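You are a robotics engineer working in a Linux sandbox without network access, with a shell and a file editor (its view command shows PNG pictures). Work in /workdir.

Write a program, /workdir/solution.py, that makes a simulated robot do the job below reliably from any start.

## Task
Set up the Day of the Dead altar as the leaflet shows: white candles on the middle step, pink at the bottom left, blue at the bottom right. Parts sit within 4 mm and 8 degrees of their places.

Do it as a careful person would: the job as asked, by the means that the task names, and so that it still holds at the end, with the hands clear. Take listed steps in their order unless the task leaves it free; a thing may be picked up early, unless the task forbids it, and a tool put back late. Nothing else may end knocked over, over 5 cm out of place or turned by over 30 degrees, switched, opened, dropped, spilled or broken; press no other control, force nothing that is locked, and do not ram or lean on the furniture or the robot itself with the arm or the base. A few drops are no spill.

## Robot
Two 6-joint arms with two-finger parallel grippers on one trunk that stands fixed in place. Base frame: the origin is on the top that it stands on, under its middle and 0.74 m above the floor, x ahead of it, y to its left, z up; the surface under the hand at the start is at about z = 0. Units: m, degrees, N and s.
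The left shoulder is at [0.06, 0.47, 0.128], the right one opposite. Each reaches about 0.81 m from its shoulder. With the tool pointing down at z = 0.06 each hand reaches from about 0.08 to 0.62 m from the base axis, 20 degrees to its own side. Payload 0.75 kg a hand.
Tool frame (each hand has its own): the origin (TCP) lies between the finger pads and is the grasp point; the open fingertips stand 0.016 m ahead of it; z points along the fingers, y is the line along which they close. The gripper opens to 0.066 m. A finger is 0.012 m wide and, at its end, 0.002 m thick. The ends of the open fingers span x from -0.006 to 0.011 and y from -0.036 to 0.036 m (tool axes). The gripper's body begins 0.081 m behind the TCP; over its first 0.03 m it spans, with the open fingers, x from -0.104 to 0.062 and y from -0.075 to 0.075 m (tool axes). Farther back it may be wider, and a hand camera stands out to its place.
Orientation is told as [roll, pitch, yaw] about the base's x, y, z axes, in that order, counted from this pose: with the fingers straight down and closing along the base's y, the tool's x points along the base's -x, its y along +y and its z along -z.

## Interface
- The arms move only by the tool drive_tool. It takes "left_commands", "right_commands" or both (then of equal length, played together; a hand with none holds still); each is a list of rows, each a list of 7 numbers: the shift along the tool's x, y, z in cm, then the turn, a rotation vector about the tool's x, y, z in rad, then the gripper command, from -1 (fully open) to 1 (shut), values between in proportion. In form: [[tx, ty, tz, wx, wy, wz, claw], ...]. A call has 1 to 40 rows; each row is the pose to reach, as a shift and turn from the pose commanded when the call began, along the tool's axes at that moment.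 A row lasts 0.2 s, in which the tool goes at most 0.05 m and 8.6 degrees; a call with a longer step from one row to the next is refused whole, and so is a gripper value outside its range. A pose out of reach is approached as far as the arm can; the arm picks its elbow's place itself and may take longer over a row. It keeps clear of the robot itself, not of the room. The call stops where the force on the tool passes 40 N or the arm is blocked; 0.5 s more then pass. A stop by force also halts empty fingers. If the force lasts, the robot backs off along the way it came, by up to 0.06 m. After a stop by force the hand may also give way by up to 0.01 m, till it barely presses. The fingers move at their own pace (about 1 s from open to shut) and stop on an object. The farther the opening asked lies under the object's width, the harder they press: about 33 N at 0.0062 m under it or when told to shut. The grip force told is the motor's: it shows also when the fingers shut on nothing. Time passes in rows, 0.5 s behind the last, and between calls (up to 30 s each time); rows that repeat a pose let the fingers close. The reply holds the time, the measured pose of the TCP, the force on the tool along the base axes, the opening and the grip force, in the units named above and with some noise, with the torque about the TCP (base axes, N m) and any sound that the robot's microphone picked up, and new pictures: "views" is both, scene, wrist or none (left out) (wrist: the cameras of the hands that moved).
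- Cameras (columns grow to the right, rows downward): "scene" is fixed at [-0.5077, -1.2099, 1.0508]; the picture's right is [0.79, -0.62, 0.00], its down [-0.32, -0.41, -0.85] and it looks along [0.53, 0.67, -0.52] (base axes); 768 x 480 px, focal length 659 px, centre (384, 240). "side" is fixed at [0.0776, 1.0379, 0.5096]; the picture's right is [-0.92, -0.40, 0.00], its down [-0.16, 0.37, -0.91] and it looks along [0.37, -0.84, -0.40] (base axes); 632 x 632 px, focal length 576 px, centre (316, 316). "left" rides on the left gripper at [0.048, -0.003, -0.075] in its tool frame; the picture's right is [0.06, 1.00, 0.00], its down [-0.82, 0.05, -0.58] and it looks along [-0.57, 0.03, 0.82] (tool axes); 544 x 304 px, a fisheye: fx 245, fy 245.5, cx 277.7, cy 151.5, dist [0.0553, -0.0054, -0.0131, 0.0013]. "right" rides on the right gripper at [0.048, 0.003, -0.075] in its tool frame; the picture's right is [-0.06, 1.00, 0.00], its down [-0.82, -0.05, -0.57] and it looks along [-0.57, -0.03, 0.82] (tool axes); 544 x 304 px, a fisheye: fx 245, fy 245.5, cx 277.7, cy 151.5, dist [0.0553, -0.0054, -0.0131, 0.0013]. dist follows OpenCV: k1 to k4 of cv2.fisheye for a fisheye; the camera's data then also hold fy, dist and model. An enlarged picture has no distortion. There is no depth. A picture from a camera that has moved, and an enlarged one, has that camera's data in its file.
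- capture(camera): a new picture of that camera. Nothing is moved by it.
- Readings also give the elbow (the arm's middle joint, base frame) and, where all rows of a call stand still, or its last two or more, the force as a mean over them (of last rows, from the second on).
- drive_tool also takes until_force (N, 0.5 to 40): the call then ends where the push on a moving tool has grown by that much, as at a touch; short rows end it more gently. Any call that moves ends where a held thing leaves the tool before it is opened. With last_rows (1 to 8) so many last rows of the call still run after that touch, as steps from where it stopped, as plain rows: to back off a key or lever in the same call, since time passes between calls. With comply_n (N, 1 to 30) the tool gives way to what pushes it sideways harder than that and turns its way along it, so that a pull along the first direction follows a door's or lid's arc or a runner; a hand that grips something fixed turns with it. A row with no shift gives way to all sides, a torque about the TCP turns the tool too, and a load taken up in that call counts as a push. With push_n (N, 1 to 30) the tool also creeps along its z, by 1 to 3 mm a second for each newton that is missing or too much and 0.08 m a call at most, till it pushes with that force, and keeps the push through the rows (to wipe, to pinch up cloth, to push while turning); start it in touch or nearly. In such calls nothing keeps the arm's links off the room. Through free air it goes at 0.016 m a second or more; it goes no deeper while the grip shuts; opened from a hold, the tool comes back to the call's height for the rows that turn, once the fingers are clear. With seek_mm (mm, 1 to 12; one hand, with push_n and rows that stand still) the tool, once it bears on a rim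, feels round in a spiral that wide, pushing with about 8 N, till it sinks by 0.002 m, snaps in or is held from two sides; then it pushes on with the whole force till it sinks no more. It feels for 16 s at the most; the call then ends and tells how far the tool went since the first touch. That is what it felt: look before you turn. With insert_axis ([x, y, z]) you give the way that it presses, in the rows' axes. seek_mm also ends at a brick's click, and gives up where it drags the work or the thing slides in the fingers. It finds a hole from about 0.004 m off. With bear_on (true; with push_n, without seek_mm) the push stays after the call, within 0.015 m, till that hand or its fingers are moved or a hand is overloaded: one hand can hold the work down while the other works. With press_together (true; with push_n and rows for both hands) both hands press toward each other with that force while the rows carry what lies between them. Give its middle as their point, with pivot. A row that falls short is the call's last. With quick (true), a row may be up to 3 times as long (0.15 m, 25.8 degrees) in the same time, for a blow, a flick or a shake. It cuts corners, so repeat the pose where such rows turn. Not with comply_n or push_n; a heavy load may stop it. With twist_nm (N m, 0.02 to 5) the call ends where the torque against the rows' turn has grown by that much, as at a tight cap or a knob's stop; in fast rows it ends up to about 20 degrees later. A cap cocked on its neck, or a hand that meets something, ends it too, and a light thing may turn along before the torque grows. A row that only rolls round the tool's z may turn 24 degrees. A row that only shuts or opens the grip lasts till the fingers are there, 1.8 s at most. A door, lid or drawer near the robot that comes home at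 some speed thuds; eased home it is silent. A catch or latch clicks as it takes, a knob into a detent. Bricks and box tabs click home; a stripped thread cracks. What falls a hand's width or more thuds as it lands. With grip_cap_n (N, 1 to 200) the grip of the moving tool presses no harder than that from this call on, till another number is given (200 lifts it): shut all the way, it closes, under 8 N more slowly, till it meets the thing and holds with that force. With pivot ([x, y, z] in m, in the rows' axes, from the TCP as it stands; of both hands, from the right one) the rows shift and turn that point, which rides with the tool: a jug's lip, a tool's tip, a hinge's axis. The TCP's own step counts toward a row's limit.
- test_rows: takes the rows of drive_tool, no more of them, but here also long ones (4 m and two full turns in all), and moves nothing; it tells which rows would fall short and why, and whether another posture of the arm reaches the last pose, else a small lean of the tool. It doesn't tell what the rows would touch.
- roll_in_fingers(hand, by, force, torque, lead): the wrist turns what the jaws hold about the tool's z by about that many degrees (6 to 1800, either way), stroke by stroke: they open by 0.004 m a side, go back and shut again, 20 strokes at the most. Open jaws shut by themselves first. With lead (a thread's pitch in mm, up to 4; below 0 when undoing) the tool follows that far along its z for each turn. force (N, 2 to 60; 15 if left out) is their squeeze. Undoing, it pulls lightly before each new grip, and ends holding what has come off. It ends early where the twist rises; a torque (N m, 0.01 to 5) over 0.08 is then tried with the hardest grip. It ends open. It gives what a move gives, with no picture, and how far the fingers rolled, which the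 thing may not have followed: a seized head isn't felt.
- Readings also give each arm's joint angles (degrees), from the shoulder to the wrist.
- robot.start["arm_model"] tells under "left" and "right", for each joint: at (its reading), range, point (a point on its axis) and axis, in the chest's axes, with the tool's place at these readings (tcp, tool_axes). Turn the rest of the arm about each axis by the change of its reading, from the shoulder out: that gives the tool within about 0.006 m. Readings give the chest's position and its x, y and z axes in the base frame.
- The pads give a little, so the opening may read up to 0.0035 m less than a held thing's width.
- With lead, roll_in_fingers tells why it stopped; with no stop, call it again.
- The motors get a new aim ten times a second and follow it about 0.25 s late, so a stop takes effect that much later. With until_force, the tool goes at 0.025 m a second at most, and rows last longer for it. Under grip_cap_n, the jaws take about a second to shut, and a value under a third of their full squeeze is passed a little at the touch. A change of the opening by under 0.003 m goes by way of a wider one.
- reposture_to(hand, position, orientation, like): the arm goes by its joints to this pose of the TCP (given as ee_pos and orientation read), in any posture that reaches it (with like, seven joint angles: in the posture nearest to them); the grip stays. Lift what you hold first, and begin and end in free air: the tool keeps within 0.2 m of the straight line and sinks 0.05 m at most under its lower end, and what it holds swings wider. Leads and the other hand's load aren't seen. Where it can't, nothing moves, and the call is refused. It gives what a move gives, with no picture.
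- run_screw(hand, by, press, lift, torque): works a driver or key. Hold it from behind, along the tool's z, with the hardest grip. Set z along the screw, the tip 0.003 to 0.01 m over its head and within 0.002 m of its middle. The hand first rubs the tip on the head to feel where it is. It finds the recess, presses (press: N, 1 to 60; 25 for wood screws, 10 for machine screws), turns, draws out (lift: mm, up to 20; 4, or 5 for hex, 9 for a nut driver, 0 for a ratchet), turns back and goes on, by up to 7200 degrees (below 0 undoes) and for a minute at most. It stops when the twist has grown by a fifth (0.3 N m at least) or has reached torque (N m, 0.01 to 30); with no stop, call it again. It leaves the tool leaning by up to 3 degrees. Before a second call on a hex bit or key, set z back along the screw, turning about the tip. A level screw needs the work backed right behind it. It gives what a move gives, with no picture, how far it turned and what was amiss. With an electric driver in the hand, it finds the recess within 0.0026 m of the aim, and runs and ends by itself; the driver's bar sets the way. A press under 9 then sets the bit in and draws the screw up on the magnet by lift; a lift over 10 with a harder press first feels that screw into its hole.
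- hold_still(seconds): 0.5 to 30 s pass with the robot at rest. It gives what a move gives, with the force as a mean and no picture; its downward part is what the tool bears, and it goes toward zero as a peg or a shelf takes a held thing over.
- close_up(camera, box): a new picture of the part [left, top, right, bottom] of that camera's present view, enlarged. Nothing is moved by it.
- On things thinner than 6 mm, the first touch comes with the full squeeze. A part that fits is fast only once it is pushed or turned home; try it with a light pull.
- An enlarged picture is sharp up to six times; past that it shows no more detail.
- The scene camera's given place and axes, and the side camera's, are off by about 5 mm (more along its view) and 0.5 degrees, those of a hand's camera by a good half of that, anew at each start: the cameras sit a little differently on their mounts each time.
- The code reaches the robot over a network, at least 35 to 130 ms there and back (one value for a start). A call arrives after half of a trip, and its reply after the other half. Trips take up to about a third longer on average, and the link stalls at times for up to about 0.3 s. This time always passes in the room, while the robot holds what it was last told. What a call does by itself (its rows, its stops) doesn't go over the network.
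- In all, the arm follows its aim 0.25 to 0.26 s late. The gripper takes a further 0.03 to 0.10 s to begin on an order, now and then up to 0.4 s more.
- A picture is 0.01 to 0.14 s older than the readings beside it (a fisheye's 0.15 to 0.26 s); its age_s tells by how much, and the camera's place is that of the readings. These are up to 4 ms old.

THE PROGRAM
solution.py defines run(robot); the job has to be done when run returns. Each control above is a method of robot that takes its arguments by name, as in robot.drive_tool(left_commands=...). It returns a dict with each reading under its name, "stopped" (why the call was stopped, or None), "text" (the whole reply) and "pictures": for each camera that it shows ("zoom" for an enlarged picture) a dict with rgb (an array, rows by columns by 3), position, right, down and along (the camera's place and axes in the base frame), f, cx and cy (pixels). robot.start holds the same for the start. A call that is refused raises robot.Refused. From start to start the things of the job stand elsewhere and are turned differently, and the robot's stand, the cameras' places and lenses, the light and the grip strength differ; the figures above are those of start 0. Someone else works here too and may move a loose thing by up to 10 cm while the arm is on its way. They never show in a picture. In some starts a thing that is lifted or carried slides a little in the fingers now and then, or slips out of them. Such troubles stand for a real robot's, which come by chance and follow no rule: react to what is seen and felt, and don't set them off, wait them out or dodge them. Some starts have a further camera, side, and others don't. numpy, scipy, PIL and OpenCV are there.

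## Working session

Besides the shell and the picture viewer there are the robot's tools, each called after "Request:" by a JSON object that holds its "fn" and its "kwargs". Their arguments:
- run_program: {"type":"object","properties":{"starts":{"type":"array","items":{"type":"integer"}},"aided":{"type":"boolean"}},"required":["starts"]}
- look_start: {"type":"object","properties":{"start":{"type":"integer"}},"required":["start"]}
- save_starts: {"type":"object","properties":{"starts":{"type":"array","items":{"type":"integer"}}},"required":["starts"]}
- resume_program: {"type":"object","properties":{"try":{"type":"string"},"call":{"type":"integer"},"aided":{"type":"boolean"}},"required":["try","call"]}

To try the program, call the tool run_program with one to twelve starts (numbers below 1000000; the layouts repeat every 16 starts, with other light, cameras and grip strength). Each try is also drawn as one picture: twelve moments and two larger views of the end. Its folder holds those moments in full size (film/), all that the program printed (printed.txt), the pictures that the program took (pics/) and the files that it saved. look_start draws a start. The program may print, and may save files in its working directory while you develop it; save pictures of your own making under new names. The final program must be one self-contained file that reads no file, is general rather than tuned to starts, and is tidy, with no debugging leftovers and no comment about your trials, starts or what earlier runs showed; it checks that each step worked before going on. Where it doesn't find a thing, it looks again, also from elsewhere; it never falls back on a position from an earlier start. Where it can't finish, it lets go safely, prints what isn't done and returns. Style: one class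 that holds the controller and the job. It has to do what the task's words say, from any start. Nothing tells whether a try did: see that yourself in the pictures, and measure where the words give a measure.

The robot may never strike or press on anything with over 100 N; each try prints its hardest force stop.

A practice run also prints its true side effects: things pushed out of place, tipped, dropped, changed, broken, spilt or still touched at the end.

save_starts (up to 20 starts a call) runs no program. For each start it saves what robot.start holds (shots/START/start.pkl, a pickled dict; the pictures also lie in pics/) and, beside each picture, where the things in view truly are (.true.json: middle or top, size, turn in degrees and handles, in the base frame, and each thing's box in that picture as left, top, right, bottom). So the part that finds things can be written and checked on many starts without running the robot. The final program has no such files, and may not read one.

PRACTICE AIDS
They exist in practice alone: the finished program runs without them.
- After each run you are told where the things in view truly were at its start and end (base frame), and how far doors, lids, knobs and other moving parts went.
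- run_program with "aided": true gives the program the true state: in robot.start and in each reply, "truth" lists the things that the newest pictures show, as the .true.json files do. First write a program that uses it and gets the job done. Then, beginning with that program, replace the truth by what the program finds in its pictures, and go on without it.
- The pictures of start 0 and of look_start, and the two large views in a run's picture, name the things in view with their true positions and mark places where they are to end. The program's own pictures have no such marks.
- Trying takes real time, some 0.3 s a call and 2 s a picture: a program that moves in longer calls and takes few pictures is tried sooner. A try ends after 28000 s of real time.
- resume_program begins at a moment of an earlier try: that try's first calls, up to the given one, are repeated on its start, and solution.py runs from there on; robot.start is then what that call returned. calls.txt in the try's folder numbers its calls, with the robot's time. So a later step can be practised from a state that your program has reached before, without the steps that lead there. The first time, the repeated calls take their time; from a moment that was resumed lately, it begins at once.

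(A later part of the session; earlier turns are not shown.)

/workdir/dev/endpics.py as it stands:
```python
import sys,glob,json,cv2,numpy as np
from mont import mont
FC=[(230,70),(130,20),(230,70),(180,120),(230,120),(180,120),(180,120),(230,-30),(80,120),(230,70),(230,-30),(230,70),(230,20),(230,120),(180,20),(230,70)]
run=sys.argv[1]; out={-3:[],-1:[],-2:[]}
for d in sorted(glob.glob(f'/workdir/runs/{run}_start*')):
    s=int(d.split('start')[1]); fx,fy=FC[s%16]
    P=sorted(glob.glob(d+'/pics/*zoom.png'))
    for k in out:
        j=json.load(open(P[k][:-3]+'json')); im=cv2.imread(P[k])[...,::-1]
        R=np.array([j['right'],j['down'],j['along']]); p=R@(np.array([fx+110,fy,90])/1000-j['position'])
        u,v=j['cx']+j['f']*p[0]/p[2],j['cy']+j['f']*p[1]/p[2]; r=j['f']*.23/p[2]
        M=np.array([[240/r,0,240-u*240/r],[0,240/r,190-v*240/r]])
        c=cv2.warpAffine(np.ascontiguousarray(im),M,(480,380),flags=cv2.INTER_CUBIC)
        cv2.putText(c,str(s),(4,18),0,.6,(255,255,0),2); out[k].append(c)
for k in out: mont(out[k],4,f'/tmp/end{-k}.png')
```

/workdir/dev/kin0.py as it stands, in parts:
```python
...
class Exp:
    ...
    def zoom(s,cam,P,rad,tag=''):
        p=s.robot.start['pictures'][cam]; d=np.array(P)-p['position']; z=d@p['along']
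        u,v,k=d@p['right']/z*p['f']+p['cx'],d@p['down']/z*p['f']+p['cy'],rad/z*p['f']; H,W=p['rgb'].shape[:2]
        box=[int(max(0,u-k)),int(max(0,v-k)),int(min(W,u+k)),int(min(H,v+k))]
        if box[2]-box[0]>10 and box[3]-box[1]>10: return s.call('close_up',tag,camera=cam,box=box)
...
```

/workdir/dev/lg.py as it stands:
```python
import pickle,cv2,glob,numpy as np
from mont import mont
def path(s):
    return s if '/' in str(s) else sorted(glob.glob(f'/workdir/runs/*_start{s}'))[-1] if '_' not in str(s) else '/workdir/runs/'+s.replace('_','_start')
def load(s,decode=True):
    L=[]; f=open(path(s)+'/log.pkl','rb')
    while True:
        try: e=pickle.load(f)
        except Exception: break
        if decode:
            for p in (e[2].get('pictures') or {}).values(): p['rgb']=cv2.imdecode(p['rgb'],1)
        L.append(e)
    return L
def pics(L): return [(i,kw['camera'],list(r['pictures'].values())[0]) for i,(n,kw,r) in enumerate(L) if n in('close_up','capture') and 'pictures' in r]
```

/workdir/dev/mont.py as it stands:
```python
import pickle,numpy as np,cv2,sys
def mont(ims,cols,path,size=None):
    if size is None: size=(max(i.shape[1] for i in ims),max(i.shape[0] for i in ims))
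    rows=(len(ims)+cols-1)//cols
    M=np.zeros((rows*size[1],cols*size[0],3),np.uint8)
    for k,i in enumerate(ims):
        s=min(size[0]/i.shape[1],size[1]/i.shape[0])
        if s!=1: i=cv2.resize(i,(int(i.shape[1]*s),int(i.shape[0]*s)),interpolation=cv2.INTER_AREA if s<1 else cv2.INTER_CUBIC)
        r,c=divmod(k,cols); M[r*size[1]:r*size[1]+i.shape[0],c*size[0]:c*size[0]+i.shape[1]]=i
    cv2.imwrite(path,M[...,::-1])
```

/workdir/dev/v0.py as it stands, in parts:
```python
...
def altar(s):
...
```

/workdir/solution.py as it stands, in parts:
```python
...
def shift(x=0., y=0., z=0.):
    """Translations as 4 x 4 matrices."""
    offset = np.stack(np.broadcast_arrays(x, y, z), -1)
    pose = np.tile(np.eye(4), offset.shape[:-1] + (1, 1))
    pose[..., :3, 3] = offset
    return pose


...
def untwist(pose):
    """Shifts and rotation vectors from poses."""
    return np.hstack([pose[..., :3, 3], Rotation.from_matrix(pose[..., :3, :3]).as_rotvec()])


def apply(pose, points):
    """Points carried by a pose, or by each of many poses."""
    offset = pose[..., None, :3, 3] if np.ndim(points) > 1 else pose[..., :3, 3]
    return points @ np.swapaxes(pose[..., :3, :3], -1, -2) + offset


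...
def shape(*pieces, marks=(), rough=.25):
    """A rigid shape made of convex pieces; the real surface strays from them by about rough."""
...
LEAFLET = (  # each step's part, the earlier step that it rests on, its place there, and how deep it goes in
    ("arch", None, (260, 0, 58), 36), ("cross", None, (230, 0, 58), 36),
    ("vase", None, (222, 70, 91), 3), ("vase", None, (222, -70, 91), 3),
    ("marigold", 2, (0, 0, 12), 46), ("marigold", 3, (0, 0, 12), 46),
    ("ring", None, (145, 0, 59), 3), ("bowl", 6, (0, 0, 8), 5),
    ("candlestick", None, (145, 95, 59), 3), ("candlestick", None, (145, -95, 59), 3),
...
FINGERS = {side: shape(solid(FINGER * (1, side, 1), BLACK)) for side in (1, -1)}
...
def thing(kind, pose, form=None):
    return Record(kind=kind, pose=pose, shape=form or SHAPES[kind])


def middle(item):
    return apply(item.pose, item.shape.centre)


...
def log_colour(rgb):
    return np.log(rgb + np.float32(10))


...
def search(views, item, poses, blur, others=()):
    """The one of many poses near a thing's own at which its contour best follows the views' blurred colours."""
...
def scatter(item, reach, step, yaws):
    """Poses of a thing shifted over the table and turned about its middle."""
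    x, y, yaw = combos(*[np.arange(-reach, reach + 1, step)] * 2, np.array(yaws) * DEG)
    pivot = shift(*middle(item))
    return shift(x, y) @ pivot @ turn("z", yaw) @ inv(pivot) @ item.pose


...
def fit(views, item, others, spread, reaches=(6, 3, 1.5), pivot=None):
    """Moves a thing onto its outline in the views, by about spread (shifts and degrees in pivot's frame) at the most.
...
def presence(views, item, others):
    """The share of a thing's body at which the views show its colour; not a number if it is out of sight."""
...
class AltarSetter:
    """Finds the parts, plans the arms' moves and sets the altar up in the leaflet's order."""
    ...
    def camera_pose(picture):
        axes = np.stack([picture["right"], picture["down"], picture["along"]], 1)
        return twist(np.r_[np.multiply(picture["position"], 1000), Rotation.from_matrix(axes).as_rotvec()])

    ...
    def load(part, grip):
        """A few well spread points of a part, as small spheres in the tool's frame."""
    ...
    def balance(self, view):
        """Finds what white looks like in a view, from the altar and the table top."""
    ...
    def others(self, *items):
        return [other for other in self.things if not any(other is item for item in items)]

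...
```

```bash
cd /workdir/dev; sed -n '/^def contour/,/^def search/p' ../solution.py; cat > endfit.py <<'EOF'
from dv import *
import json
FC=[(230,70),(130,20),(230,70),(180,120),(230,120),(180,120),(180,120),(230,-30),(80,120),(230,70),(230,-30),(230,70),(230,20),(230,120),(180,20),(230,70)]
ims=[]
for d in sorted(glob.glob(f'/workdir/runs/{sys.argv[1]}_start*')):
    s=int(d.split('start')[1])
    A=AltarSetter(Record(Refused=KeyError,start=pickle.load(open(f'/workdir/shots/{s%16}/start.pkl','rb'))))
    A.altar=thing('altar',shift(*FC[s%16])); G=[]
    for k,b,p,_ in LEAFLET: G.append((A.altar.pose if b is None else G[b])@shift(*p))
    parts=[thing(l[0],g) for l,g in zip(LEAFLET,G)]; A.things=[A.altar]+parts; V=[]; Q=[]
    for p in sorted(glob.glob(d+'/pics/*zoom.png'))[-3:]:
        j=json.load(open(p[:-3]+'json'))
        v=Record(camera='left',rgb=cv2.GaussianBlur(np.ascontiguousarray(cv2.imread(p)[...,::-1]),(0,0),.6),focal=j['f'],centre=np.array([j['cx'],j['cy']])-.5,pose=A.camera_pose(j),depths={})
        tool=v.pose@inv(A.arms[0].mount); v.robot=[thing('finger',tool@shift(y=sd*33),f) for sd,f in FINGERS.items()]
        L=log_colour(v.rgb[::8,::8]).reshape(-1,3); L=L[np.ptp(L,axis=1)<.25]; L=L[L.sum(1).argsort()]
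        v.white=A.cameras['left'].white=np.median(L[-len(L)//3:],0).astype('f4')
        # the whole dressed altar as one target for the coarse registration
        best=None
        for k in range(3):
            al=thing('altar',A.altar.pose); al.pose=search([v],al,scatter(al,64,4,range(-8,9,2)),5+2*k)
            mv=al.pose@inv(A.altar.pose)
            for sp,re in (((20,20,20,5,5,5),(10,6,4)),((12,12,12,2,2,2),(4,2,1)),((12,12,12,2,2,2),(3,2,1))):
                mv=al.pose@inv(A.altar.pose)
                q=fit([v],al,[thing(t.kind,mv@t.pose) for t in parts],sp,re,v.pose)[0]
            if best is None or q>best[0]: best=q,al.pose
            if q>.75: break
        Q.append(round(best[0],2)); c=A.altar.pose@inv(best[1]); v.pose=c@v.pose
        for t in v.robot: t.pose=c@t.pose
        v.depths={}; A.balance(v)
        if best[0]>.55: V.append(v)
    out=[]; worst=0
    for t,g in list(zip(parts,G))[::-1]:
        q=fit(V,t,A.others(t),(3,3,1.5,4,4,6),(6,3,1.5,1),shift(*middle(t)))[0]
        off=middle(t)-apply(g,t.shape.centre); R=(inv(g)@t.pose)
        tilt=np.degrees(np.arccos(min(R[2,2],1))); ang=np.degrees(norm(untwist(R)[3:]))
        if t.kind=='tamal': out.append('tamal %.1fmm %.1fdeg q%.2f'%(norm(off),ang,q))
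        elif t.kind=='plate': out.append('plate %.1fmm %.1fdeg q%.2f'%(norm(off),tilt,q))
        elif tilt>worst and t.kind!='ring': worst,wk=tilt,t.kind
    col=[round(presence(V,t,A.others(t)),2) for t in parts if 'candle' in t.kind and t.kind!='candlestick']
    print(s,np.array(Q),*out,'| max tilt %.1f %s'%(worst,wk),'| colours W W P B',np.array(col),flush=True)
EOF
(python - 029 < endfit.py > /tmp/e29.txt 2>&1 &); python - 030 < endfit.py > /tmp/e30.txt 2>&1; sleep 20; cat /tmp/e29.txt /tmp/e30.txt; python - 030 < endpics.py
```

```text
def contour(view, item, others, limit):
    """A thing's contour where others neither hide it nor match its colour: points, tangents, normals, colours."""
    eye, edges = apply(inv(item.pose), view.pose[:3, 3]), item.shape.edges
    sight = eye - edges[:, 0]
    chosen = np.flatnonzero(dot(edges[:, 2], sight) * dot(edges[:, 3], sight) < 0)
    chosen = chosen[::len(chosen) // limit + 1]
    edges, colours, sight = edges[chosen], item.shape.colours[chosen], sight[chosen]
    outward, distance = unit(np.cross(edges[:, 1], sight)), norm(sight, axis=1)
    gap = np.maximum(2.5 * distance / view.focal, 1)
    outward *= (np.sign(dot(outward, edges[:, 2] + edges[:, 3])) * gap)[:, None]
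    inner, outer = [unit(side * outward - sight) @ item.pose[:3, :3].T for side in (-1, 1)]
    depth, beside = cast([item, *others, *view.robot], view.pose[:3, 3], outer)
    free = (beside != colours) & (depth > distance - 3 * gap)
    free[free] = cast([*others, *view.robot], view.pose[:3, 3], inner[free])[0] > distance[free] - .5
    return edges[free, 0], unit(edges[free, 1]), unit(outward[free]), lighted(colours[free], item.pose)


def outline(view, item, others):
    """The part of a thing's contour that a view shows: its own points, pixels, outward normals and colours."""
    points, along, outward, colours = contour(view, item, others, 700)
    pixels, depth = project(view, apply(item.pose, np.stack([points, points + along / 9, points + outward])))
    normals = unit((pixels[1] - pixels[0])[:, ::-1] * (1, -1))
    normals *= np.sign(dot(normals, pixels[2] - pixels[0]))[:, None]
    shown = framed(view, pixels[0], 4) & (depth[0] > 15)
    return points[shown], pixels[0, shown], normals[shown], colours[shown]


def search(views, item, poses, blur, others=()):
200 [0.96 0.53 0.79] tamal 2.7mm 0.9deg q0.84 plate 1.0mm 0.7deg q0.95 | max tilt 2.6 bowl | colours W W P B [0.82 0.85 0.93 0.92]
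201 [0.98 0.62 0.59] tamal 1.6mm 2.5deg q0.63 plate 1.7mm 1.2deg q0.55 | max tilt 7.0 vase | colours W W P B [0.72 0.8  0.59 0.91]
202 [0.98 0.46 0.85] tamal 3.4mm 0.2deg q0.77 plate 1.9mm 0.6deg q0.85 | max tilt 3.5 candlestick | colours W W P B [0.82 0.85 0.87 0.96]
203 [0.86 0.78 0.56] tamal 2.4mm 1.0deg q0.79 plate 2.0mm 0.4deg q0.77 | max tilt 3.1 vase | colours W W P B [0.76 0.77 0.86 0.81]
204 [0.98 0.29 0.59] tamal 0.4mm 2.0deg q0.61 plate 4.3mm 2.8deg q0.68 | max tilt 5.6 bowl | colours W W P B [0.8  0.84 0.86 0.7 ]
205 [0.98 0.59 0.26] tamal 0.9mm 1.3deg q0.89 plate 0.8mm 3.1deg q0.77 | max tilt 3.8 white candle | colours W W P B [0.85 0.93 0.86 0.96]
206 [0.98 0.55 0.24] tamal 2.5mm 1.0deg q0.76 plate 2.1mm 0.5deg q0.99 | max tilt 2.6 candlestick | colours W W P B [0.77 0.99 0.89 0.99]
207 [0.99 0.37 0.52] tamal 2.4mm 0.4deg q0.91 plate 1.9mm 1.2deg q0.75 | max tilt 4.1 vase | colours W W P B [0.85 0.99 0.92 0.97]
208 [0.99 0.46 0.4 ] tamal 2.4mm 0.9deg q0.81 plate 1.1mm 1.3deg q0.73 | max tilt 4.8 candlestick | colours W W P B [0.74 0.95 0.92 0.97]
209 [0.55 0.82 0.41] tamal 1.4mm 1.6deg q0.64 plate 1.2mm 0.2deg q0.59 | max tilt 4.2 candlestick | colours W W P B [0.84 0.92 0.69 0.47]
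210 [0.97 0.64 0.48] tamal 1.8mm 2.4deg q0.40 plate 2.7mm 1.0deg q0.45 | max tilt 3.7 bowl | colours W W P B [0.79 0.88 0.63 0.93]
211 [0.95 0.45 0.32] tamal 3.2mm 1.3deg q0.79 plate 1.8mm 0.9deg q0.75 | max tilt 3.1 candlestick | colours W W P B [0.89 0.99  nan 0.97]
212 [0.98 0.59 0.8 ] tamal 1.3mm 2.6deg q0.64 plate 1.2mm 0.9deg q0.64 | max tilt 4.2 candlestick | colours W W P B [0.89 0.88 0.75 0.78]
213 [0.99 0.65 0.37] tamal 0.7mm 0.4deg q0.54 plate 3.9mm 2.3deg q0.63 | max tilt 6.2 vase | colours W W P B [0.91 0.92 0.55 0.88]
214 [0.97 0.41 0.38] tamal 3.8mm 0.5deg q0.73 plate 2.5mm 1.3deg q0.80 | max tilt 4.1 candlestick | colours W W P B [0.98 1.    nan 0.95]
215 [1.   0.84 0.87] tamal 1.2mm 0.4deg q0.80 plate 1.2mm 0.9deg q0.97 | max tilt 4.6 candlestick | colours W W P B [0.76 0.91 0.83 0.95]
228 [0.98 0.57 0.77] tamal 2.3mm 1.4deg q0.56 plate 2.1mm 1.1deg q0.55 | max tilt 3.8 candlestick | colours W W P B [0.85 0.89 0.74 0.75]
229 [0.98 0.6  0.37] tamal 3.1mm 1.2deg q0.46 plate 4.6mm 2.6deg q0.56 | max tilt 5.5 bowl | colours W W P B [0.9  0.91 0.61 0.9 ]
230 [0.98 0.47 0.18] tamal 0.7mm 1.5deg q0.83 plate 1.1mm 1.4deg q0.75 | max tilt 4.1 candlestick | colours W W P B [0.85 0.99  nan 0.97]
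231 [0.97 0.55 0.87] tamal 1.8mm 3.7deg q0.68 plate 1.7mm 0.8deg q0.64 | max tilt 5.7 marigold | colours W W P B [0.82 0.93 0.75 0.94]
244 [0.98 0.65 0.81] tamal 1.7mm 1.3deg q0.51 plate 1.8mm 1.0deg q0.65 | max tilt 4.9 bowl | colours W W P B [0.86 0.88 0.74 0.8 ]
245 [0.99 0.61 0.46] tamal 3.1mm 1.9deg q0.59 plate 2.5mm 2.0deg q0.53 | max tilt 7.1 bowl | colours W W P B [0.75 0.92 0.55 0.89]
246 [1.   0.57 0.22] tamal 1.1mm 1.7deg q0.55 plate 4.0mm 2.6deg q0.66 | max tilt 5.1 vase | colours W W P B [0.9  0.92 0.8  0.88]
247 [0.95 0.83 0.87] tamal 1.6mm 1.5deg q0.89 plate 1.2mm 1.4deg q0.86 | max tilt 3.7 candlestick | colours W W P B [0.78 0.87 0.83 0.95]
```

View /tmp/end3.png

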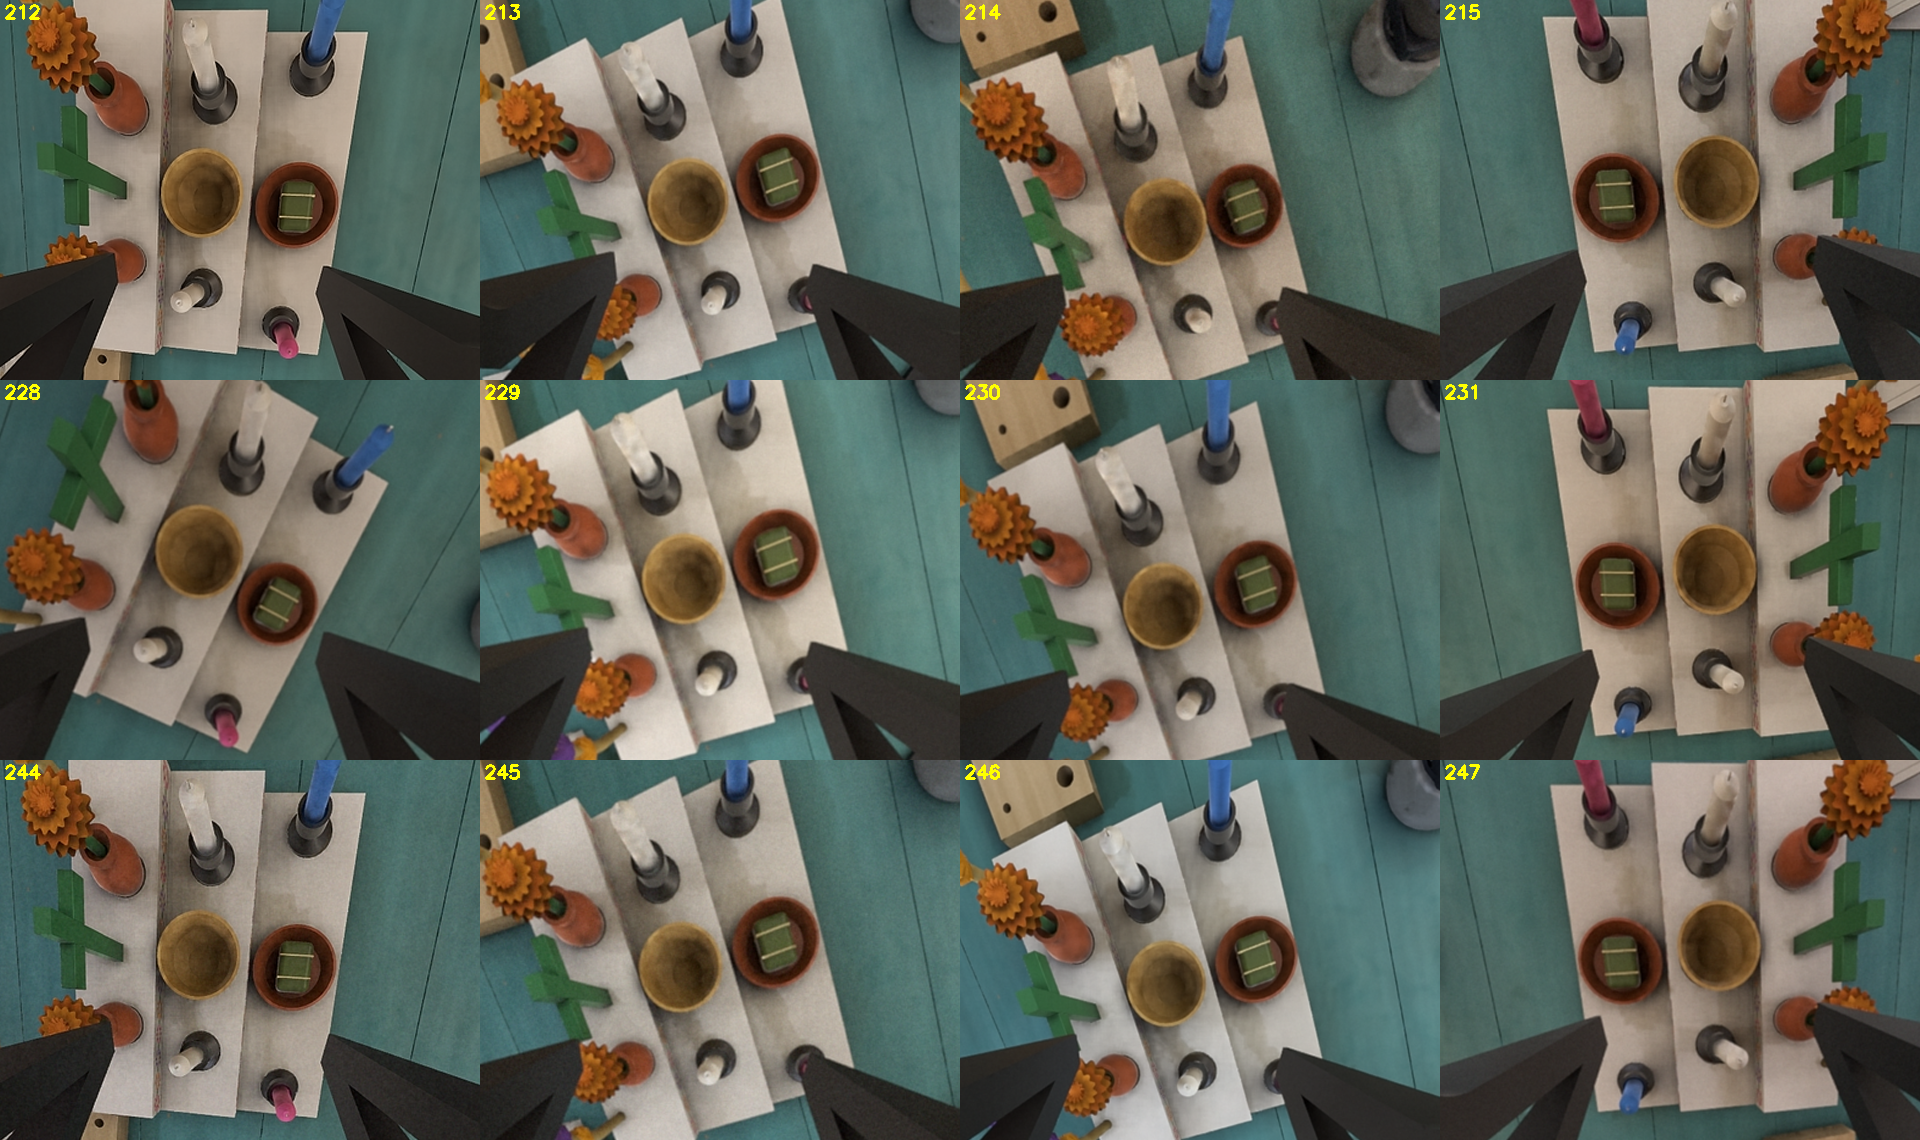

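```bash
cd /workdir/dev; sed -n '/^def search/,/^def match/p;/^def solid/,/^def box/p' ../solution.py; grep -h "placed.*\(tamal\|plate\)" /workdir/runs/028_*/notes* 2>/dev/null | cut -c1-150 | head -40; cat nt.sh
```

```text
def solid(points, colour, hollow=False):
    """A convex piece with its face planes, samples of its edges and points on its skin."""
    points = np.asarray(points, float)
    hull = ConvexHull(points)
    normals, corners = hull.equations[:, :3], points[hull.simplices]
    centre = (points.min(0) + points.max(0)) / 2
    radius = norm(points - centre, axis=1).max()
    face, slot = np.nonzero((hull.neighbors > np.arange(len(normals))[:, None])
                            & (dot(normals[:, None], normals[hull.neighbors]) < .99999))
    start, end = corners[face, (slot + 1) % 3], corners[face, (slot + 2) % 3]
    counts = np.ceil(norm(end - start, axis=1) / np.clip(radius / 25, 2.5, 8)).astype(int)
    edges = np.stack([start, (end - start) / counts[:, None], normals[face],
                      normals[hull.neighbors[face, slot]]], 1).repeat(counts, 0)
    edges[:, 0] += edges[:, 1] * np.concatenate([np.arange(n) + .5 for n in counts])[:, None]
    area = norm(np.cross(corners[:, 1] - corners[:, 0], corners[:, 2] - corners[:, 0]), axis=1) / 2
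    area *= ~(hollow & (normals[:, 2] > .999))
    random = np.random.default_rng(0)
    drawn = random.choice(len(area), int(area.sum() / np.clip(radius / 8, 5, 25)), p=area / area.sum())
    skin = np.einsum("ij,ijk->ik", random.dirichlet([1, 1, 1], len(drawn)), corners[drawn])
    return Record(planes=np.unique(hull.equations.round(5), axis=0), corners=points[hull.vertices],
                  edges=edges, skin=skin, centre=centre, radius=radius, colour=colour, volume=hull.volume)


def shape(*pieces, marks=(), rough=.25):
    """A rigid shape made of convex pieces; the real surface strays from them by about rough."""
    corners = np.vstack([piece.corners for piece in pieces])
    centre = (corners.min(0) + corners.max(0)) / 2
    return Record(pieces=pieces, corners=corners, rough=rough,
                  centre=centre, radius=norm(corners - centre, axis=1).max(),
                  centres=np.array([piece.centre for piece in pieces]),
                  radii=np.array([piece.radius for piece in pieces]),
                  edges=np.vstack([piece.edges for piece in (*pieces, *marks)]),
                  colours=np.concatenate([[piece.colour] * len(piece.edges) for piece in (*pieces, *marks)]),
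                  skin=np.vstack([piece.skin for piece in pieces]))


def mark(corners, colour):
    """The rim of a hollow in a level face, as edges that show from anywhere above it."""
    steps = (np.roll(corners, -1, 0) - corners).repeat(2, 0) / 2
    points = corners.repeat(2, 0) + steps * np.resize([.6, 1.4], len(steps))[:, None]
    outward = np.cross(unit(steps), UP) / 4
    return Record(edges=np.stack([points, steps, outward + UP, outward - UP], 1), colour=colour)


def box(xs, ys, zs):
def search(views, item, poses, blur, others=()):
    """The one of many poses near a thing's own at which its contour best follows the views' blurred colours."""
    scores = np.zeros(len(poses))
    for view in views:
        points, _, outward, colours = contour(view, item, others, 160)
        width = blur * view.focal / norm(middle(item) - view.pose[:3, 3])
        for colour in set(colours):
            image = cv2.GaussianBlur(share(view, view.rgb, colour), (0, 0), width * .7)
            inner, outer = [project(view, apply(poses, (points + side * blur * unit(outward))[colours == colour]))[0]
                            for side in (-1, 1)]
            scores += ((sample(image, inner) - sample(image, outer)) * framed(view, outer)).sum(1)
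    return poses[scores.argmax()]


def scatter(item, reach, step, yaws):
    """Poses of a thing shifted over the table and turned about its middle."""
    x, y, yaw = combos(*[np.arange(-reach, reach + 1, step)] * 2, np.array(yaws) * DEG)
    pivot = shift(*middle(item))
    return shift(x, y) @ pivot @ turn("z", yaw) @ inv(pivot) @ item.pose


def jiggle(item, spread, pivot):
    """Random poses of a thing, by about spread (shifts and degrees in pivot's frame) from its own."""
    steps = np.random.default_rng(0).normal(size=(1500, 6)) * spread * np.repeat([1, DEG], 3)
    return pivot @ twist(steps * np.linspace(0, 1.3, len(steps))[:, None]) @ inv(pivot) @ item.pose


def match(view, item, others, reach):
489 1252   placed 0.96 [0.17 0.13 0.26] [0.12 0.28 0.83] [0.96] plate
508 1289   placed 0.91 [ 1.36 -1.39  0.75] [-0.46  0.58 -0.25] [0.91] tamal
388 962   placed 1.00 [-0.73  1.76 -0.09] [-0.05  0.04 -1.1 ] [1.] plate
408 1004   placed 0.94 [-1.39  0.39  0.69] [-0.29 -0.07  0.24] [0.94] tamal
463 1202   placed 0.94 [ 0.58 -0.98  0.53] [0.36 0.36 0.36] [0.94] plate
479 1246   placed 0.91 [-0.25  2.74  0.38] [-0.06 -0.01  0.78] [0.91] tamal
410 980   placed 0.99 [ 0.29 -0.13  0.01] [0.21 0.01 0.4 ] [0.99] plate
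425 1013   placed 0.94 [0.18 1.73 0.44] [ 0.06 -0.02  0.16] [0.94] tamal
419 1106   placed 0.95 [-0.51  0.67  0.54] [-0.06  0.    0.27] [0.95] plate
440 1156   placed 0.92 [ 1.13  0.15 -0.45] [-0.75  0.39  0.02] [0.92] plate
458 1206   placed 0.89 [ 2.28 -0.44  0.5 ] [ 0.02  0.03 -0.69] [0.89] tamal
465 1120   placed 0.97 [ 0.95 -0.04  0.26] [ 0.25  0.25 -0.26] [0.97] plate
480 1155   placed 0.91 [1.75 1.09 0.38] [ 0.07  0.1  -1.53] [0.91] tamal
431 1042   placed 0.98 [ 0.63 -1.17 -0.1 ] [0.27 0.08 0.34] [0.98] plate
448 1086   placed 0.88 [0.34 0.15 0.47] [-0.29 -0.18  0.19] [0.88] tamal
446 1070   placed 0.98 [0.98 0.5  0.39] [-0.01  0.36  0.43] [0.98] plate
462 1113   placed 0.93 [1.87 0.79 0.28] [-0.35  0.24  0.57] [0.93] tamal
436 1085   placed 0.97 [1.18 0.09 0.12] [-0.02  0.27  0.18] [0.97] plate
451 1121   placed 0.89 [ 0.08  2.48 -0.89] [-0.33 -0.05 -0.33] [0.89] tamal
379 942   placed 0.97 [ 0.09 -0.12  0.44] [ 0.15 -0.09 -0.67] [0.97] plate
401 1002   placed 0.94 [ 0.68 -0.74 -0.21] [0.04 0.07 0.61] [0.94] tamal
459 1110   placed 0.98 [0.25 0.4  0.26] [0.07 0.12 0.32] [0.98] plate
479 1157   placed 0.94 [0.05 0.39 0.6 ] [-0.    0.07 -0.28] [0.94] tamal
476 1218   placed 0.92 [0.38 0.72 0.06] [-0.72  0.31 -0.05] [0.92] plate
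513 1320   placed 0.95 [0.56 0.14 0.65] [-0.22 -0.04  0.73] [0.95] tamal
# nt.sh run from to [extra filter]
grep -v -E "register|land|credit|presence|seek|CHECKP${4:+|$4}" /workdir/runs/$(echo $1 | sed 's/_/_start/')/notes.txt | awk -v a=$2 -v b=$3 '($1+0>=a && $1+0<=b)' | sed -E 's/^([0-9]+) [0-9]+ /\1 /; s/  */ /g' | cut -c1-170
```

```bash
cd /workdir; sed -n 1328,1530p solution.py
```

```text
    # -------------------------------------------------------------- handling

    def post_watch(self, arm, part, task, tool, passing=()):
        """Takes the other hand out of an arm's way, to where its camera will see the part over its goal."""
        joints = self.reach(arm, np.array([*passing, *self.stages(part, tool, task.depth + HOVER)[[3, 0, 6]]]))[0]
        postures = [*np.linspace(joints[-4:][0], joints[-1], 5), *joints]
        ghosts = [link for posture in postures for link in self.links(arm, posture, 40)]
        foot = part.shape.corners[part.shape.corners[:, 2] < 25]
        points = apply(shift(z=task.depth + np.array([10, 40])) @ task.goal, foot[::len(foot) // 4 + 1]).reshape(-1, 3)
        watcher, eye = self.other(arm), (tool @ arm.mount)[:3, 3]
        watcher.opening = OPEN
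        distances = np.add((230, 290, 360, 450), 90 * (part.kind == "arch"))
        try:
            self.travel(watcher, self.vantage(watcher, points, distances, 50, [eye], ghosts, part))
        except LookupError:
            self.travel(watcher, HOME)

    def make_way(self, arm, tool):
        """Travels to a tool pose, if need be after sending the other arm home. Tells whether it was sent."""
        with suppress(LookupError):
            self.travel(arm, self.reach(arm, tool)[0])
            return False
        self.travel(self.other(arm), HOME)
        self.travel(arm, self.reach(arm, tool)[0])
        return True

    def swings(self, part, pads, views):
        """Poses that a held part may have: the supposed one, then the likeliest ones swung round between the pads."""
        poses = pads @ turn("y", around(24)) @ inv(pads) @ part.pose
        yield poses[0]
        shown = [presence(views, thing(part.kind, pose), self.others(part)) for pose in poses[1:]]
        yield from poses[1:][np.argsort(-np.nan_to_num(shown))[:3]]

    def measure(self, arm, views):
        """Finds how a part sits in the fingers. Tells whether it is seen there."""
        part, pads, found = arm.held, self.tool(arm) @ shift(*PADS), []
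        part.pose = self.tool(arm) @ arm.grip
        for pose in self.swings(part, pads, views):
            item = thing(part.kind, pose)
            quality = locate(views, item, self.others(part), (1.2, .4, 1.2, 1, 2.2, 1), pads)
            found.append((np.nan_to_num(quality) - .12 * bool(found), item.pose))
            if quality > .6:
                break
        quality, pose = max(found, key=lambda entry: entry[0])
        if quality > .45:
            part.pose, arm.grip = pose, inv(self.tool(arm)) @ pose
        return quality > .45

    def close_on(self, plan):
        """Goes in along the fingers and shuts them on a part."""
        arm, part, tool = plan.arm, plan.part, plan.part.pose @ inv(plan.grip)
        if not self.reach(arm, self.stages(part, tool))[1].all():
            raise RuntimeError("the %s is not as it seemed" % part.kind)
        arm.play, arm.slack, self.spot = plan.group.opening - plan.group.width, 10, middle(part)
        self.glide(arm, *self.stages(part, tool)[[2, 0]])
        if norm((self.tool(arm) - tool)[:3, 3]) > 8:
            self.glide(arm, *self.stages(part, tool)[2:4])
            raise RuntimeError("the fingers do not get to the %s" % part.kind)
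        soft = part.kind in ("tamal", "marigold") and plan.group.width > 15
        self.set_jaws(arm, 0, grip_cap_n=4 if soft else 25)
        if arm.width < .7 or abs(arm.width + 2 - plan.group.width) > 7:
            self.let_go(arm, part)
            raise RuntimeError("the fingers missed the %s" % part.kind)
        arm.held, arm.held_width = part, arm.width
        arm.grip = inv(self.tool(arm)) @ part.pose
        arm.grip[1, 3] -= apply(arm.grip @ inv(plan.grip), PADS)[1]

    def let_go(self, arm, part):
        """Opens the fingers a little and backs off along them."""
        arm.held = None
        self.set_jaws(arm, min(arm.width + 1 + arm.play, OPEN))
        self.glide(arm, *self.stages(part, self.tool(arm))[2:4])

    def pick_up(self, plan):
        """Goes to a part, makes sure that it and its neighbours are still there, and lifts it."""
        arm, part = plan.arm, plan.part
        arm.opening = plan.group.opening
        self.make_way(arm, self.stages(part, part.pose @ inv(plan.grip))[3])
        expected, view = middle(part), self.look(arm)
        gone = [item for item in self.parts()
                if norm(middle(item) - expected) < 160 and presence([view], item, self.others(item)) < .15]
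        self.things = self.others(*gone)
        if gone or not self.recheck(part, [view]) or norm(middle(part) - expected) > 7:
            self.spot = expected
            raise RuntimeError("things have been moved")
        self.close_on(plan)
        self.glide(arm, *self.stages(part, self.tool(arm), RISE)[5:], pace=7)

    def hand_over(self, giver, task):
        """Passes a part to the other hand, which takes it as it suits the goal."""
        offer, plan = self.meeting(giver, task)
        taker = plan.arm
        self.travel(taker, HOME)
        self.travel(giver, offer)
        taker.opening = plan.group.opening
        self.travel(taker, self.reach(taker, plan.part.pose @ inv(plan.grip) @ shift(z=-BACK))[0])
        if not self.measure(giver, [self.look(arm) for arm in self.arms]):
            raise RuntimeError("the %s is not seen in the fingers" % task.kind)
        if self.hand_gap(giver, inv(plan.grip), plan.group.opening) < 1:
            raise RuntimeError("the %s has slid in the fingers" % task.kind)
        self.close_on(plan)
        self.let_go(giver, plan.part)
        self.travel(giver, HOME)

    def best_setting(self, arm, task, like):
        """The tool pose, near another one, at which a hand best lets go of what it holds at a goal; None if it cannot.

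        If need be the part is let go leaning, and a little early, as far as the goal's slack allows.
        """
        form, pivots = arm.held.shape, shift(*task.goal[:3, 3]) @ turn("z", around(9))
        for lean in task.slack * np.array([0, .15, .4, 1]):
            seats = (pivots @ turn("x", lean * DEG) @ inv(pivots) @ task.goal)[:9 if lean else 1]
            lift = apply(task.goal, form.corners)[:, 2].min() - apply(seats, form.corners)[..., 2].min(1)
            seats = inv(task.goal) @ shift(z=lift + min(.6 * lean, 8)) @ seats
            tools = (seats[:, None] @ symmetries(arm.held.kind) @ inv(arm.grip)).reshape(-1, 4, 4)
            poses, scores = self.settings(arm, arm.held, task, tools, min(arm.width + arm.play, OPEN))
            if np.isfinite(scores.max()):
                return poses[(scores - 5 * norm((poses - like)[:, :3, :3], axis=(1, 2))).argmax()]
        return None

    def sits(self, arm, feet, seat):
        """Whether both hands' cameras show the feet of a held part at their places."""
        seen = self.measure(arm, [self.look(arm), self.look(self.other(arm), NEAR)])
        return seen and norm(apply(self.tool(arm) @ arm.grip, feet) - apply(seat, feet), axis=1).max() < 12

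    def put_down(self, arm, task, tool):
        """Brings a part over a goal, corrects by what both hands' cameras see, and lowers it till it sits."""
        part, watcher, base = arm.held, self.other(arm), task.base and self.occupant(task.base)
        feet = np.array([(0, y, 0) for y in ((-120, 120) if part.kind == "arch" else [0])])
        aside = (base.pose - task.base.goal)[:2, 3] if base else (0, 0)
        rim = max(task.depth - (tool @ arm.grip - task.goal)[2, 3], 1)
        self.make_way(arm, self.stages(part, tool, rim + HOVER)[6])
        if effort(self.joints(watcher) - HOME) < 30:
            self.post_watch(arm, part, task, tool)
        for attempt in range(4):
            if not self.measure(arm, [self.look(arm), self.look(watcher, NEAR)]) and task.kind:
                raise RuntimeError("the %s is not seen in the fingers" % task.kind)
            tool = self.best_setting(arm, task, tool)
            if tool is None:
                raise RuntimeError("the %s has turned in the fingers" % part.kind)
            seat = tool @ arm.grip
            rim = max(task.depth - (seat - task.goal)[2, 3], 1)
            if norm(untwist(inv(tool) @ self.tool(arm))[3:]) > 8 * DEG:
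                self.make_way(arm, self.stages(part, tool, rim + HOVER)[6])
            self.glide(arm, shift(*aside, rim + HOVER) @ tool, shift(*aside, rim + 3 + 3 * len(feet)) @ tool, pace=7)
            mouths = apply(shift(*aside, rim) @ seat, feet)
            self.land(arm, apply(arm.grip, feet), mouths, min(2.5 * rim, 7), 1 if base else .6)
            height = (part.pose - seat)[2, 3]
            if rim > 5 and height < rim - 2:
                self.glide(arm, shift(z=-3) @ tool, pace=4)
                height = (part.pose - seat)[2, 3]
            self.spot = seat[:3, 3]
            if height < max(2 + attempt, rim / 3) and (task.kind not in SLENDER or self.sits(arm, feet, seat)):
                self.let_go(arm, part)
                if not self.recheck(part, [self.look(arm), self.look(watcher, NEAR)], task.goal):
                    raise RuntimeError("the %s did not stay" % part.kind)
                return
            self.glide(arm, *self.stages(part, tool, rim + HOVER)[5:], pace=7)
        raise RuntimeError("the %s does not go in" % part.kind)

    def move(self, plan, task):
        """Takes a part straight to a goal."""
        arm, part = plan.arm, plan.part
        self.post_watch(arm, part, task, plan.place, self.stages(part, part.pose @ inv(plan.grip), RISE)[[3, 0, 6]])
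        self.pick_up(plan)
        self.put_down(arm, task, plan.place @ plan.grip @ inv(arm.grip))

    def deliver(self, arm, task):
        """Puts what a hand holds at a goal, if its grip allows that. Tells whether it did."""
        tool = self.best_setting(arm, task, np.zeros((4, 4)))
        if tool is not None:
            self.post_watch(arm, arm.held, task, tool, [self.tool(arm)])
            self.put_down(arm, task, tool)
        return tool is not None

    def parkings(self, part, rest, slack=20):
        """Goals for a part that rests in some way on free places of the table, those in front of the altar first."""
        places = np.insert(area((60, -420), (420, 460), 20).reshape(-1, 2), 2, 10, 1)
        room = np.minimum(self.obstacles(ignored=[part]).query(places)[0] - part.shape.radius, 60)
        worth = self.random.normal(6 * room - norm(places - self.altar.pose[:3, 3], axis=1), 40 * self.whim)
        covered = ground(self.others(part) + self.stand()[1:], places[:, :2]) > 0
        worth[(room < 10) | covered | ~self.on_table(places, 110)] = -np.inf
        yaws = around(1 if part.kind in ROUND and abs(rest[2, 2]) > .99 else 4)
        for _ in range(8):
            place = places[worth.argmax()]
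            for yaw in yaws if np.isfinite(worth.max()) else ():
                yield Record(kind=None, goal=shift(*place[:2]) @ turn("z", yaw) @ rest, depth=3, slack=slack, base=None)
            worth[norm(places - place, axis=1) < 110] = -np.inf

    def park(self, part, task):
        """Moves a part to a place on the table from which it can be taken to its goal. Tells whether there is one."""
        options = []
        for stop in self.parkings(part, rests(part.kind)[0]):
            plan = self.transfer(part, stop)
            if plan.direct:
                onward = self.transfer(thing(part.kind, stop.goal), task, POOR).score
                options.append((plan.score + onward, plan, stop))
                if onward > -35:
                    break
        if options:
            self.move(*max(options, key=lambda option: option[0])[1:])
        return bool(options)
```

```bash
cd /workdir/dev; sh nt.sh 028_102 464 491; echo; sh nt.sh 028_96 437 463; echo; sh nt.sh 028_104 441 470
```

```text
466 before grasp 0.92 [ 0.88 2.76 -2.98] [ 0.29 -1.95 -4.72] [0.77 0.77 0.81 0.92] tamal
467 at grasp [ 0.46 0.12 -0.55 0.02 0.47 -0.02]
468 width 34.60 34
472 measure 0.76 [ 3.77 -0.53 -1.22 -2.61 -13.41 -3.04] [0.64 0.67 0.76 0.77]
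472 lean 5.00
475 dipped -3.43 [ 0.52 0.65 -2.43]
479 placed 0.91 [-0.25 2.74 0.38] [-0.06 -0.01 0.78] [0.91] tamal
491 recheck 0.66 [ 0.3 0.18 -0.47] [-0.01 0.06 -0.05] [0.66 0.66 0.66 0.67] arch
491 recheck 0.71 [ 0.02 0.28 -0.99] [-1.09 -0.9 -0.05] [0.71 0.7 0.7 0.71] marigold
491 recheck 0.77 [ 0.47 -0.58 0.96] [-0.42 0.02 -0.02] [0.77 0.77 0.74 0.75] marigold
491 recheck 0.90 [0.01 0.35 0.19] [ 0. -0.18 0.72] [0.9] cross
491 recheck 0.52 [-0.38 0.29 -0.06] [ 0.65 -0.22 0.16] [0.52 0.51] white candle
491 recheck 0.68 [-0.15 -0. -0.69] [0.07 0.21 0.04] [0.68 0.68] white candle
491 recheck 0.99 [-0.08 -0.45 -0.96] [ 0.4 -0.53 0.02] [0.99] pink candle
491 recheck 0.98 [ 0.09 0.5 -0.01] [ 1.25 -0.32 0.07] [0.98] blue candle
491 recheck 0.75 [ 0.23 0.1 -0.79] [ 0.06 0.4 -0.13] [0.75 0.75 0.73 0.74] bowl
491 recheck 0.89 [-0.05 0.66 0.2 ] [-0.12 -0. 0.17] [0.89] tamal
491 UNDONE []

439 before grasp 0.95 [-0.17 0.17 -0.04] [-0. 0.01 0.36] [0.95] tamal
440 at grasp [ 0.17 -1.27 0.76 0.24 0.07 -0.38]
441 width 49.30 50
442 route left 31 [23.71 24.48]
445 measure 0.84 [-0.66 -0.13 0.73 -0.11 -0.1 -0.23] [0.84]
447 dipped -3.25 [ 0.07 0.92 -2.25]
451 placed 0.89 [ 0.08 2.48 -0.89] [-0.33 -0.05 -0.33] [0.89] tamal
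463 recheck 0.64 [ 0.06 -0.5 0.6 ] [-0.04 -0.16 -0.02] [0.64 0.64 0.64 0.64] arch
463 recheck 0.83 [ 0.03 0.35 -0.14] [-1.07 -0.5 -0. ] [0.83] marigold
463 recheck 0.89 [ 0.47 0.11 -0.41] [ 0.83 -0.81 -0.04] [0.89] marigold
463 recheck 0.92 [0.24 0.63 1.3 ] [-0.01 -0.35 -1.49] [0.92] cross
463 recheck 0.55 [ 0.19 0.16 -0.01] [ 1.01 -0.65 0.04] [0.55 0.55] white candle
463 recheck 0.70 [-0.69 -0.58 -0.51] [-0.22 0.33 -0. ] [0.7 0.68] white candle
463 recheck 0.94 [0.17 0.31 0.26] [ 0.63 -0.35 -0.07] [0.94] blue candle
463 recheck 0.95 [-0.13 0.19 -0.25] [ 0.24 -0.03 0.13] [0.95] pink candle
463 recheck 0.81 [ 0.49 -0.37 -1.27] [-0.96 -0.83 -0.09] [0.81] bowl
463 recheck 0.86 [-0.7 0.9 1.53] [ 0.08 0.14 -0.04] [0.86] tamal
463 UNDONE []

444 before grasp 0.88 [-0.39 0.09 0. ] [-0. 0. 0.75] [0.88] tamal
445 at grasp [ 1.25 0.26 1.03 -0.06 0.25 0.09]
446 width 32.20 34
450 measure 0.82 [ 0.53 -0.22 -1.26 -0.41 2.24 -0.98] [0.73 0.82 0.75 0.8 ]
454 dipped -2.87 [ 1.42 0.73 -1.87]
458 placed 0.89 [ 2.28 -0.44 0.5 ] [ 0.02 0.03 -0.69] [0.89] tamal
470 recheck 0.64 [-0.04 0.1 -0.5 ] [-0.18 0.08 0.06] [0.64 0.64 0.64 0.64] arch
470 recheck 0.78 [ 0.1 0.1 -0.05] [-0.46 -1.29 -0.06] [0.78 0.77 0.78 0.77] marigold
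470 recheck 0.79 [ 0.01 -0.2 -0.56] [ 0.35 -0.5 0.02] [0.79 0.81 0.81 0.84] marigold
470 recheck 0.90 [ 0.13 -0.34 0.08] [-0.02 0.29 0.49] [0.9] cross
470 recheck 0.67 [-0.06 -0.18 -0.61] [ 0.16 -0.04 -0.04] [0.67 0.67] white candle
470 recheck 0.45 [0.05 0.11 0.47] [ 0.83 0.02 -0.12] [0.45 0.45] white candle
470 recheck 0.97 [0.26 0.23 0.26] [ 0.2 -0.57 0.31] [0.97] blue candle
470 recheck 0.99 [-0.02 0.07 -0.05] [ 0.1 0.12 -0.01] [0.99] pink candle
470 recheck 0.80 [ 0.06 0.14 -0.27] [ 0.59 0.1 -0.03] [0.8] bowl
470 recheck 0.84 [ 0.12 0.21 -0.14] [-0.16 -0.04 -0.05] [0.84] tamal
470 UNDONE []
```

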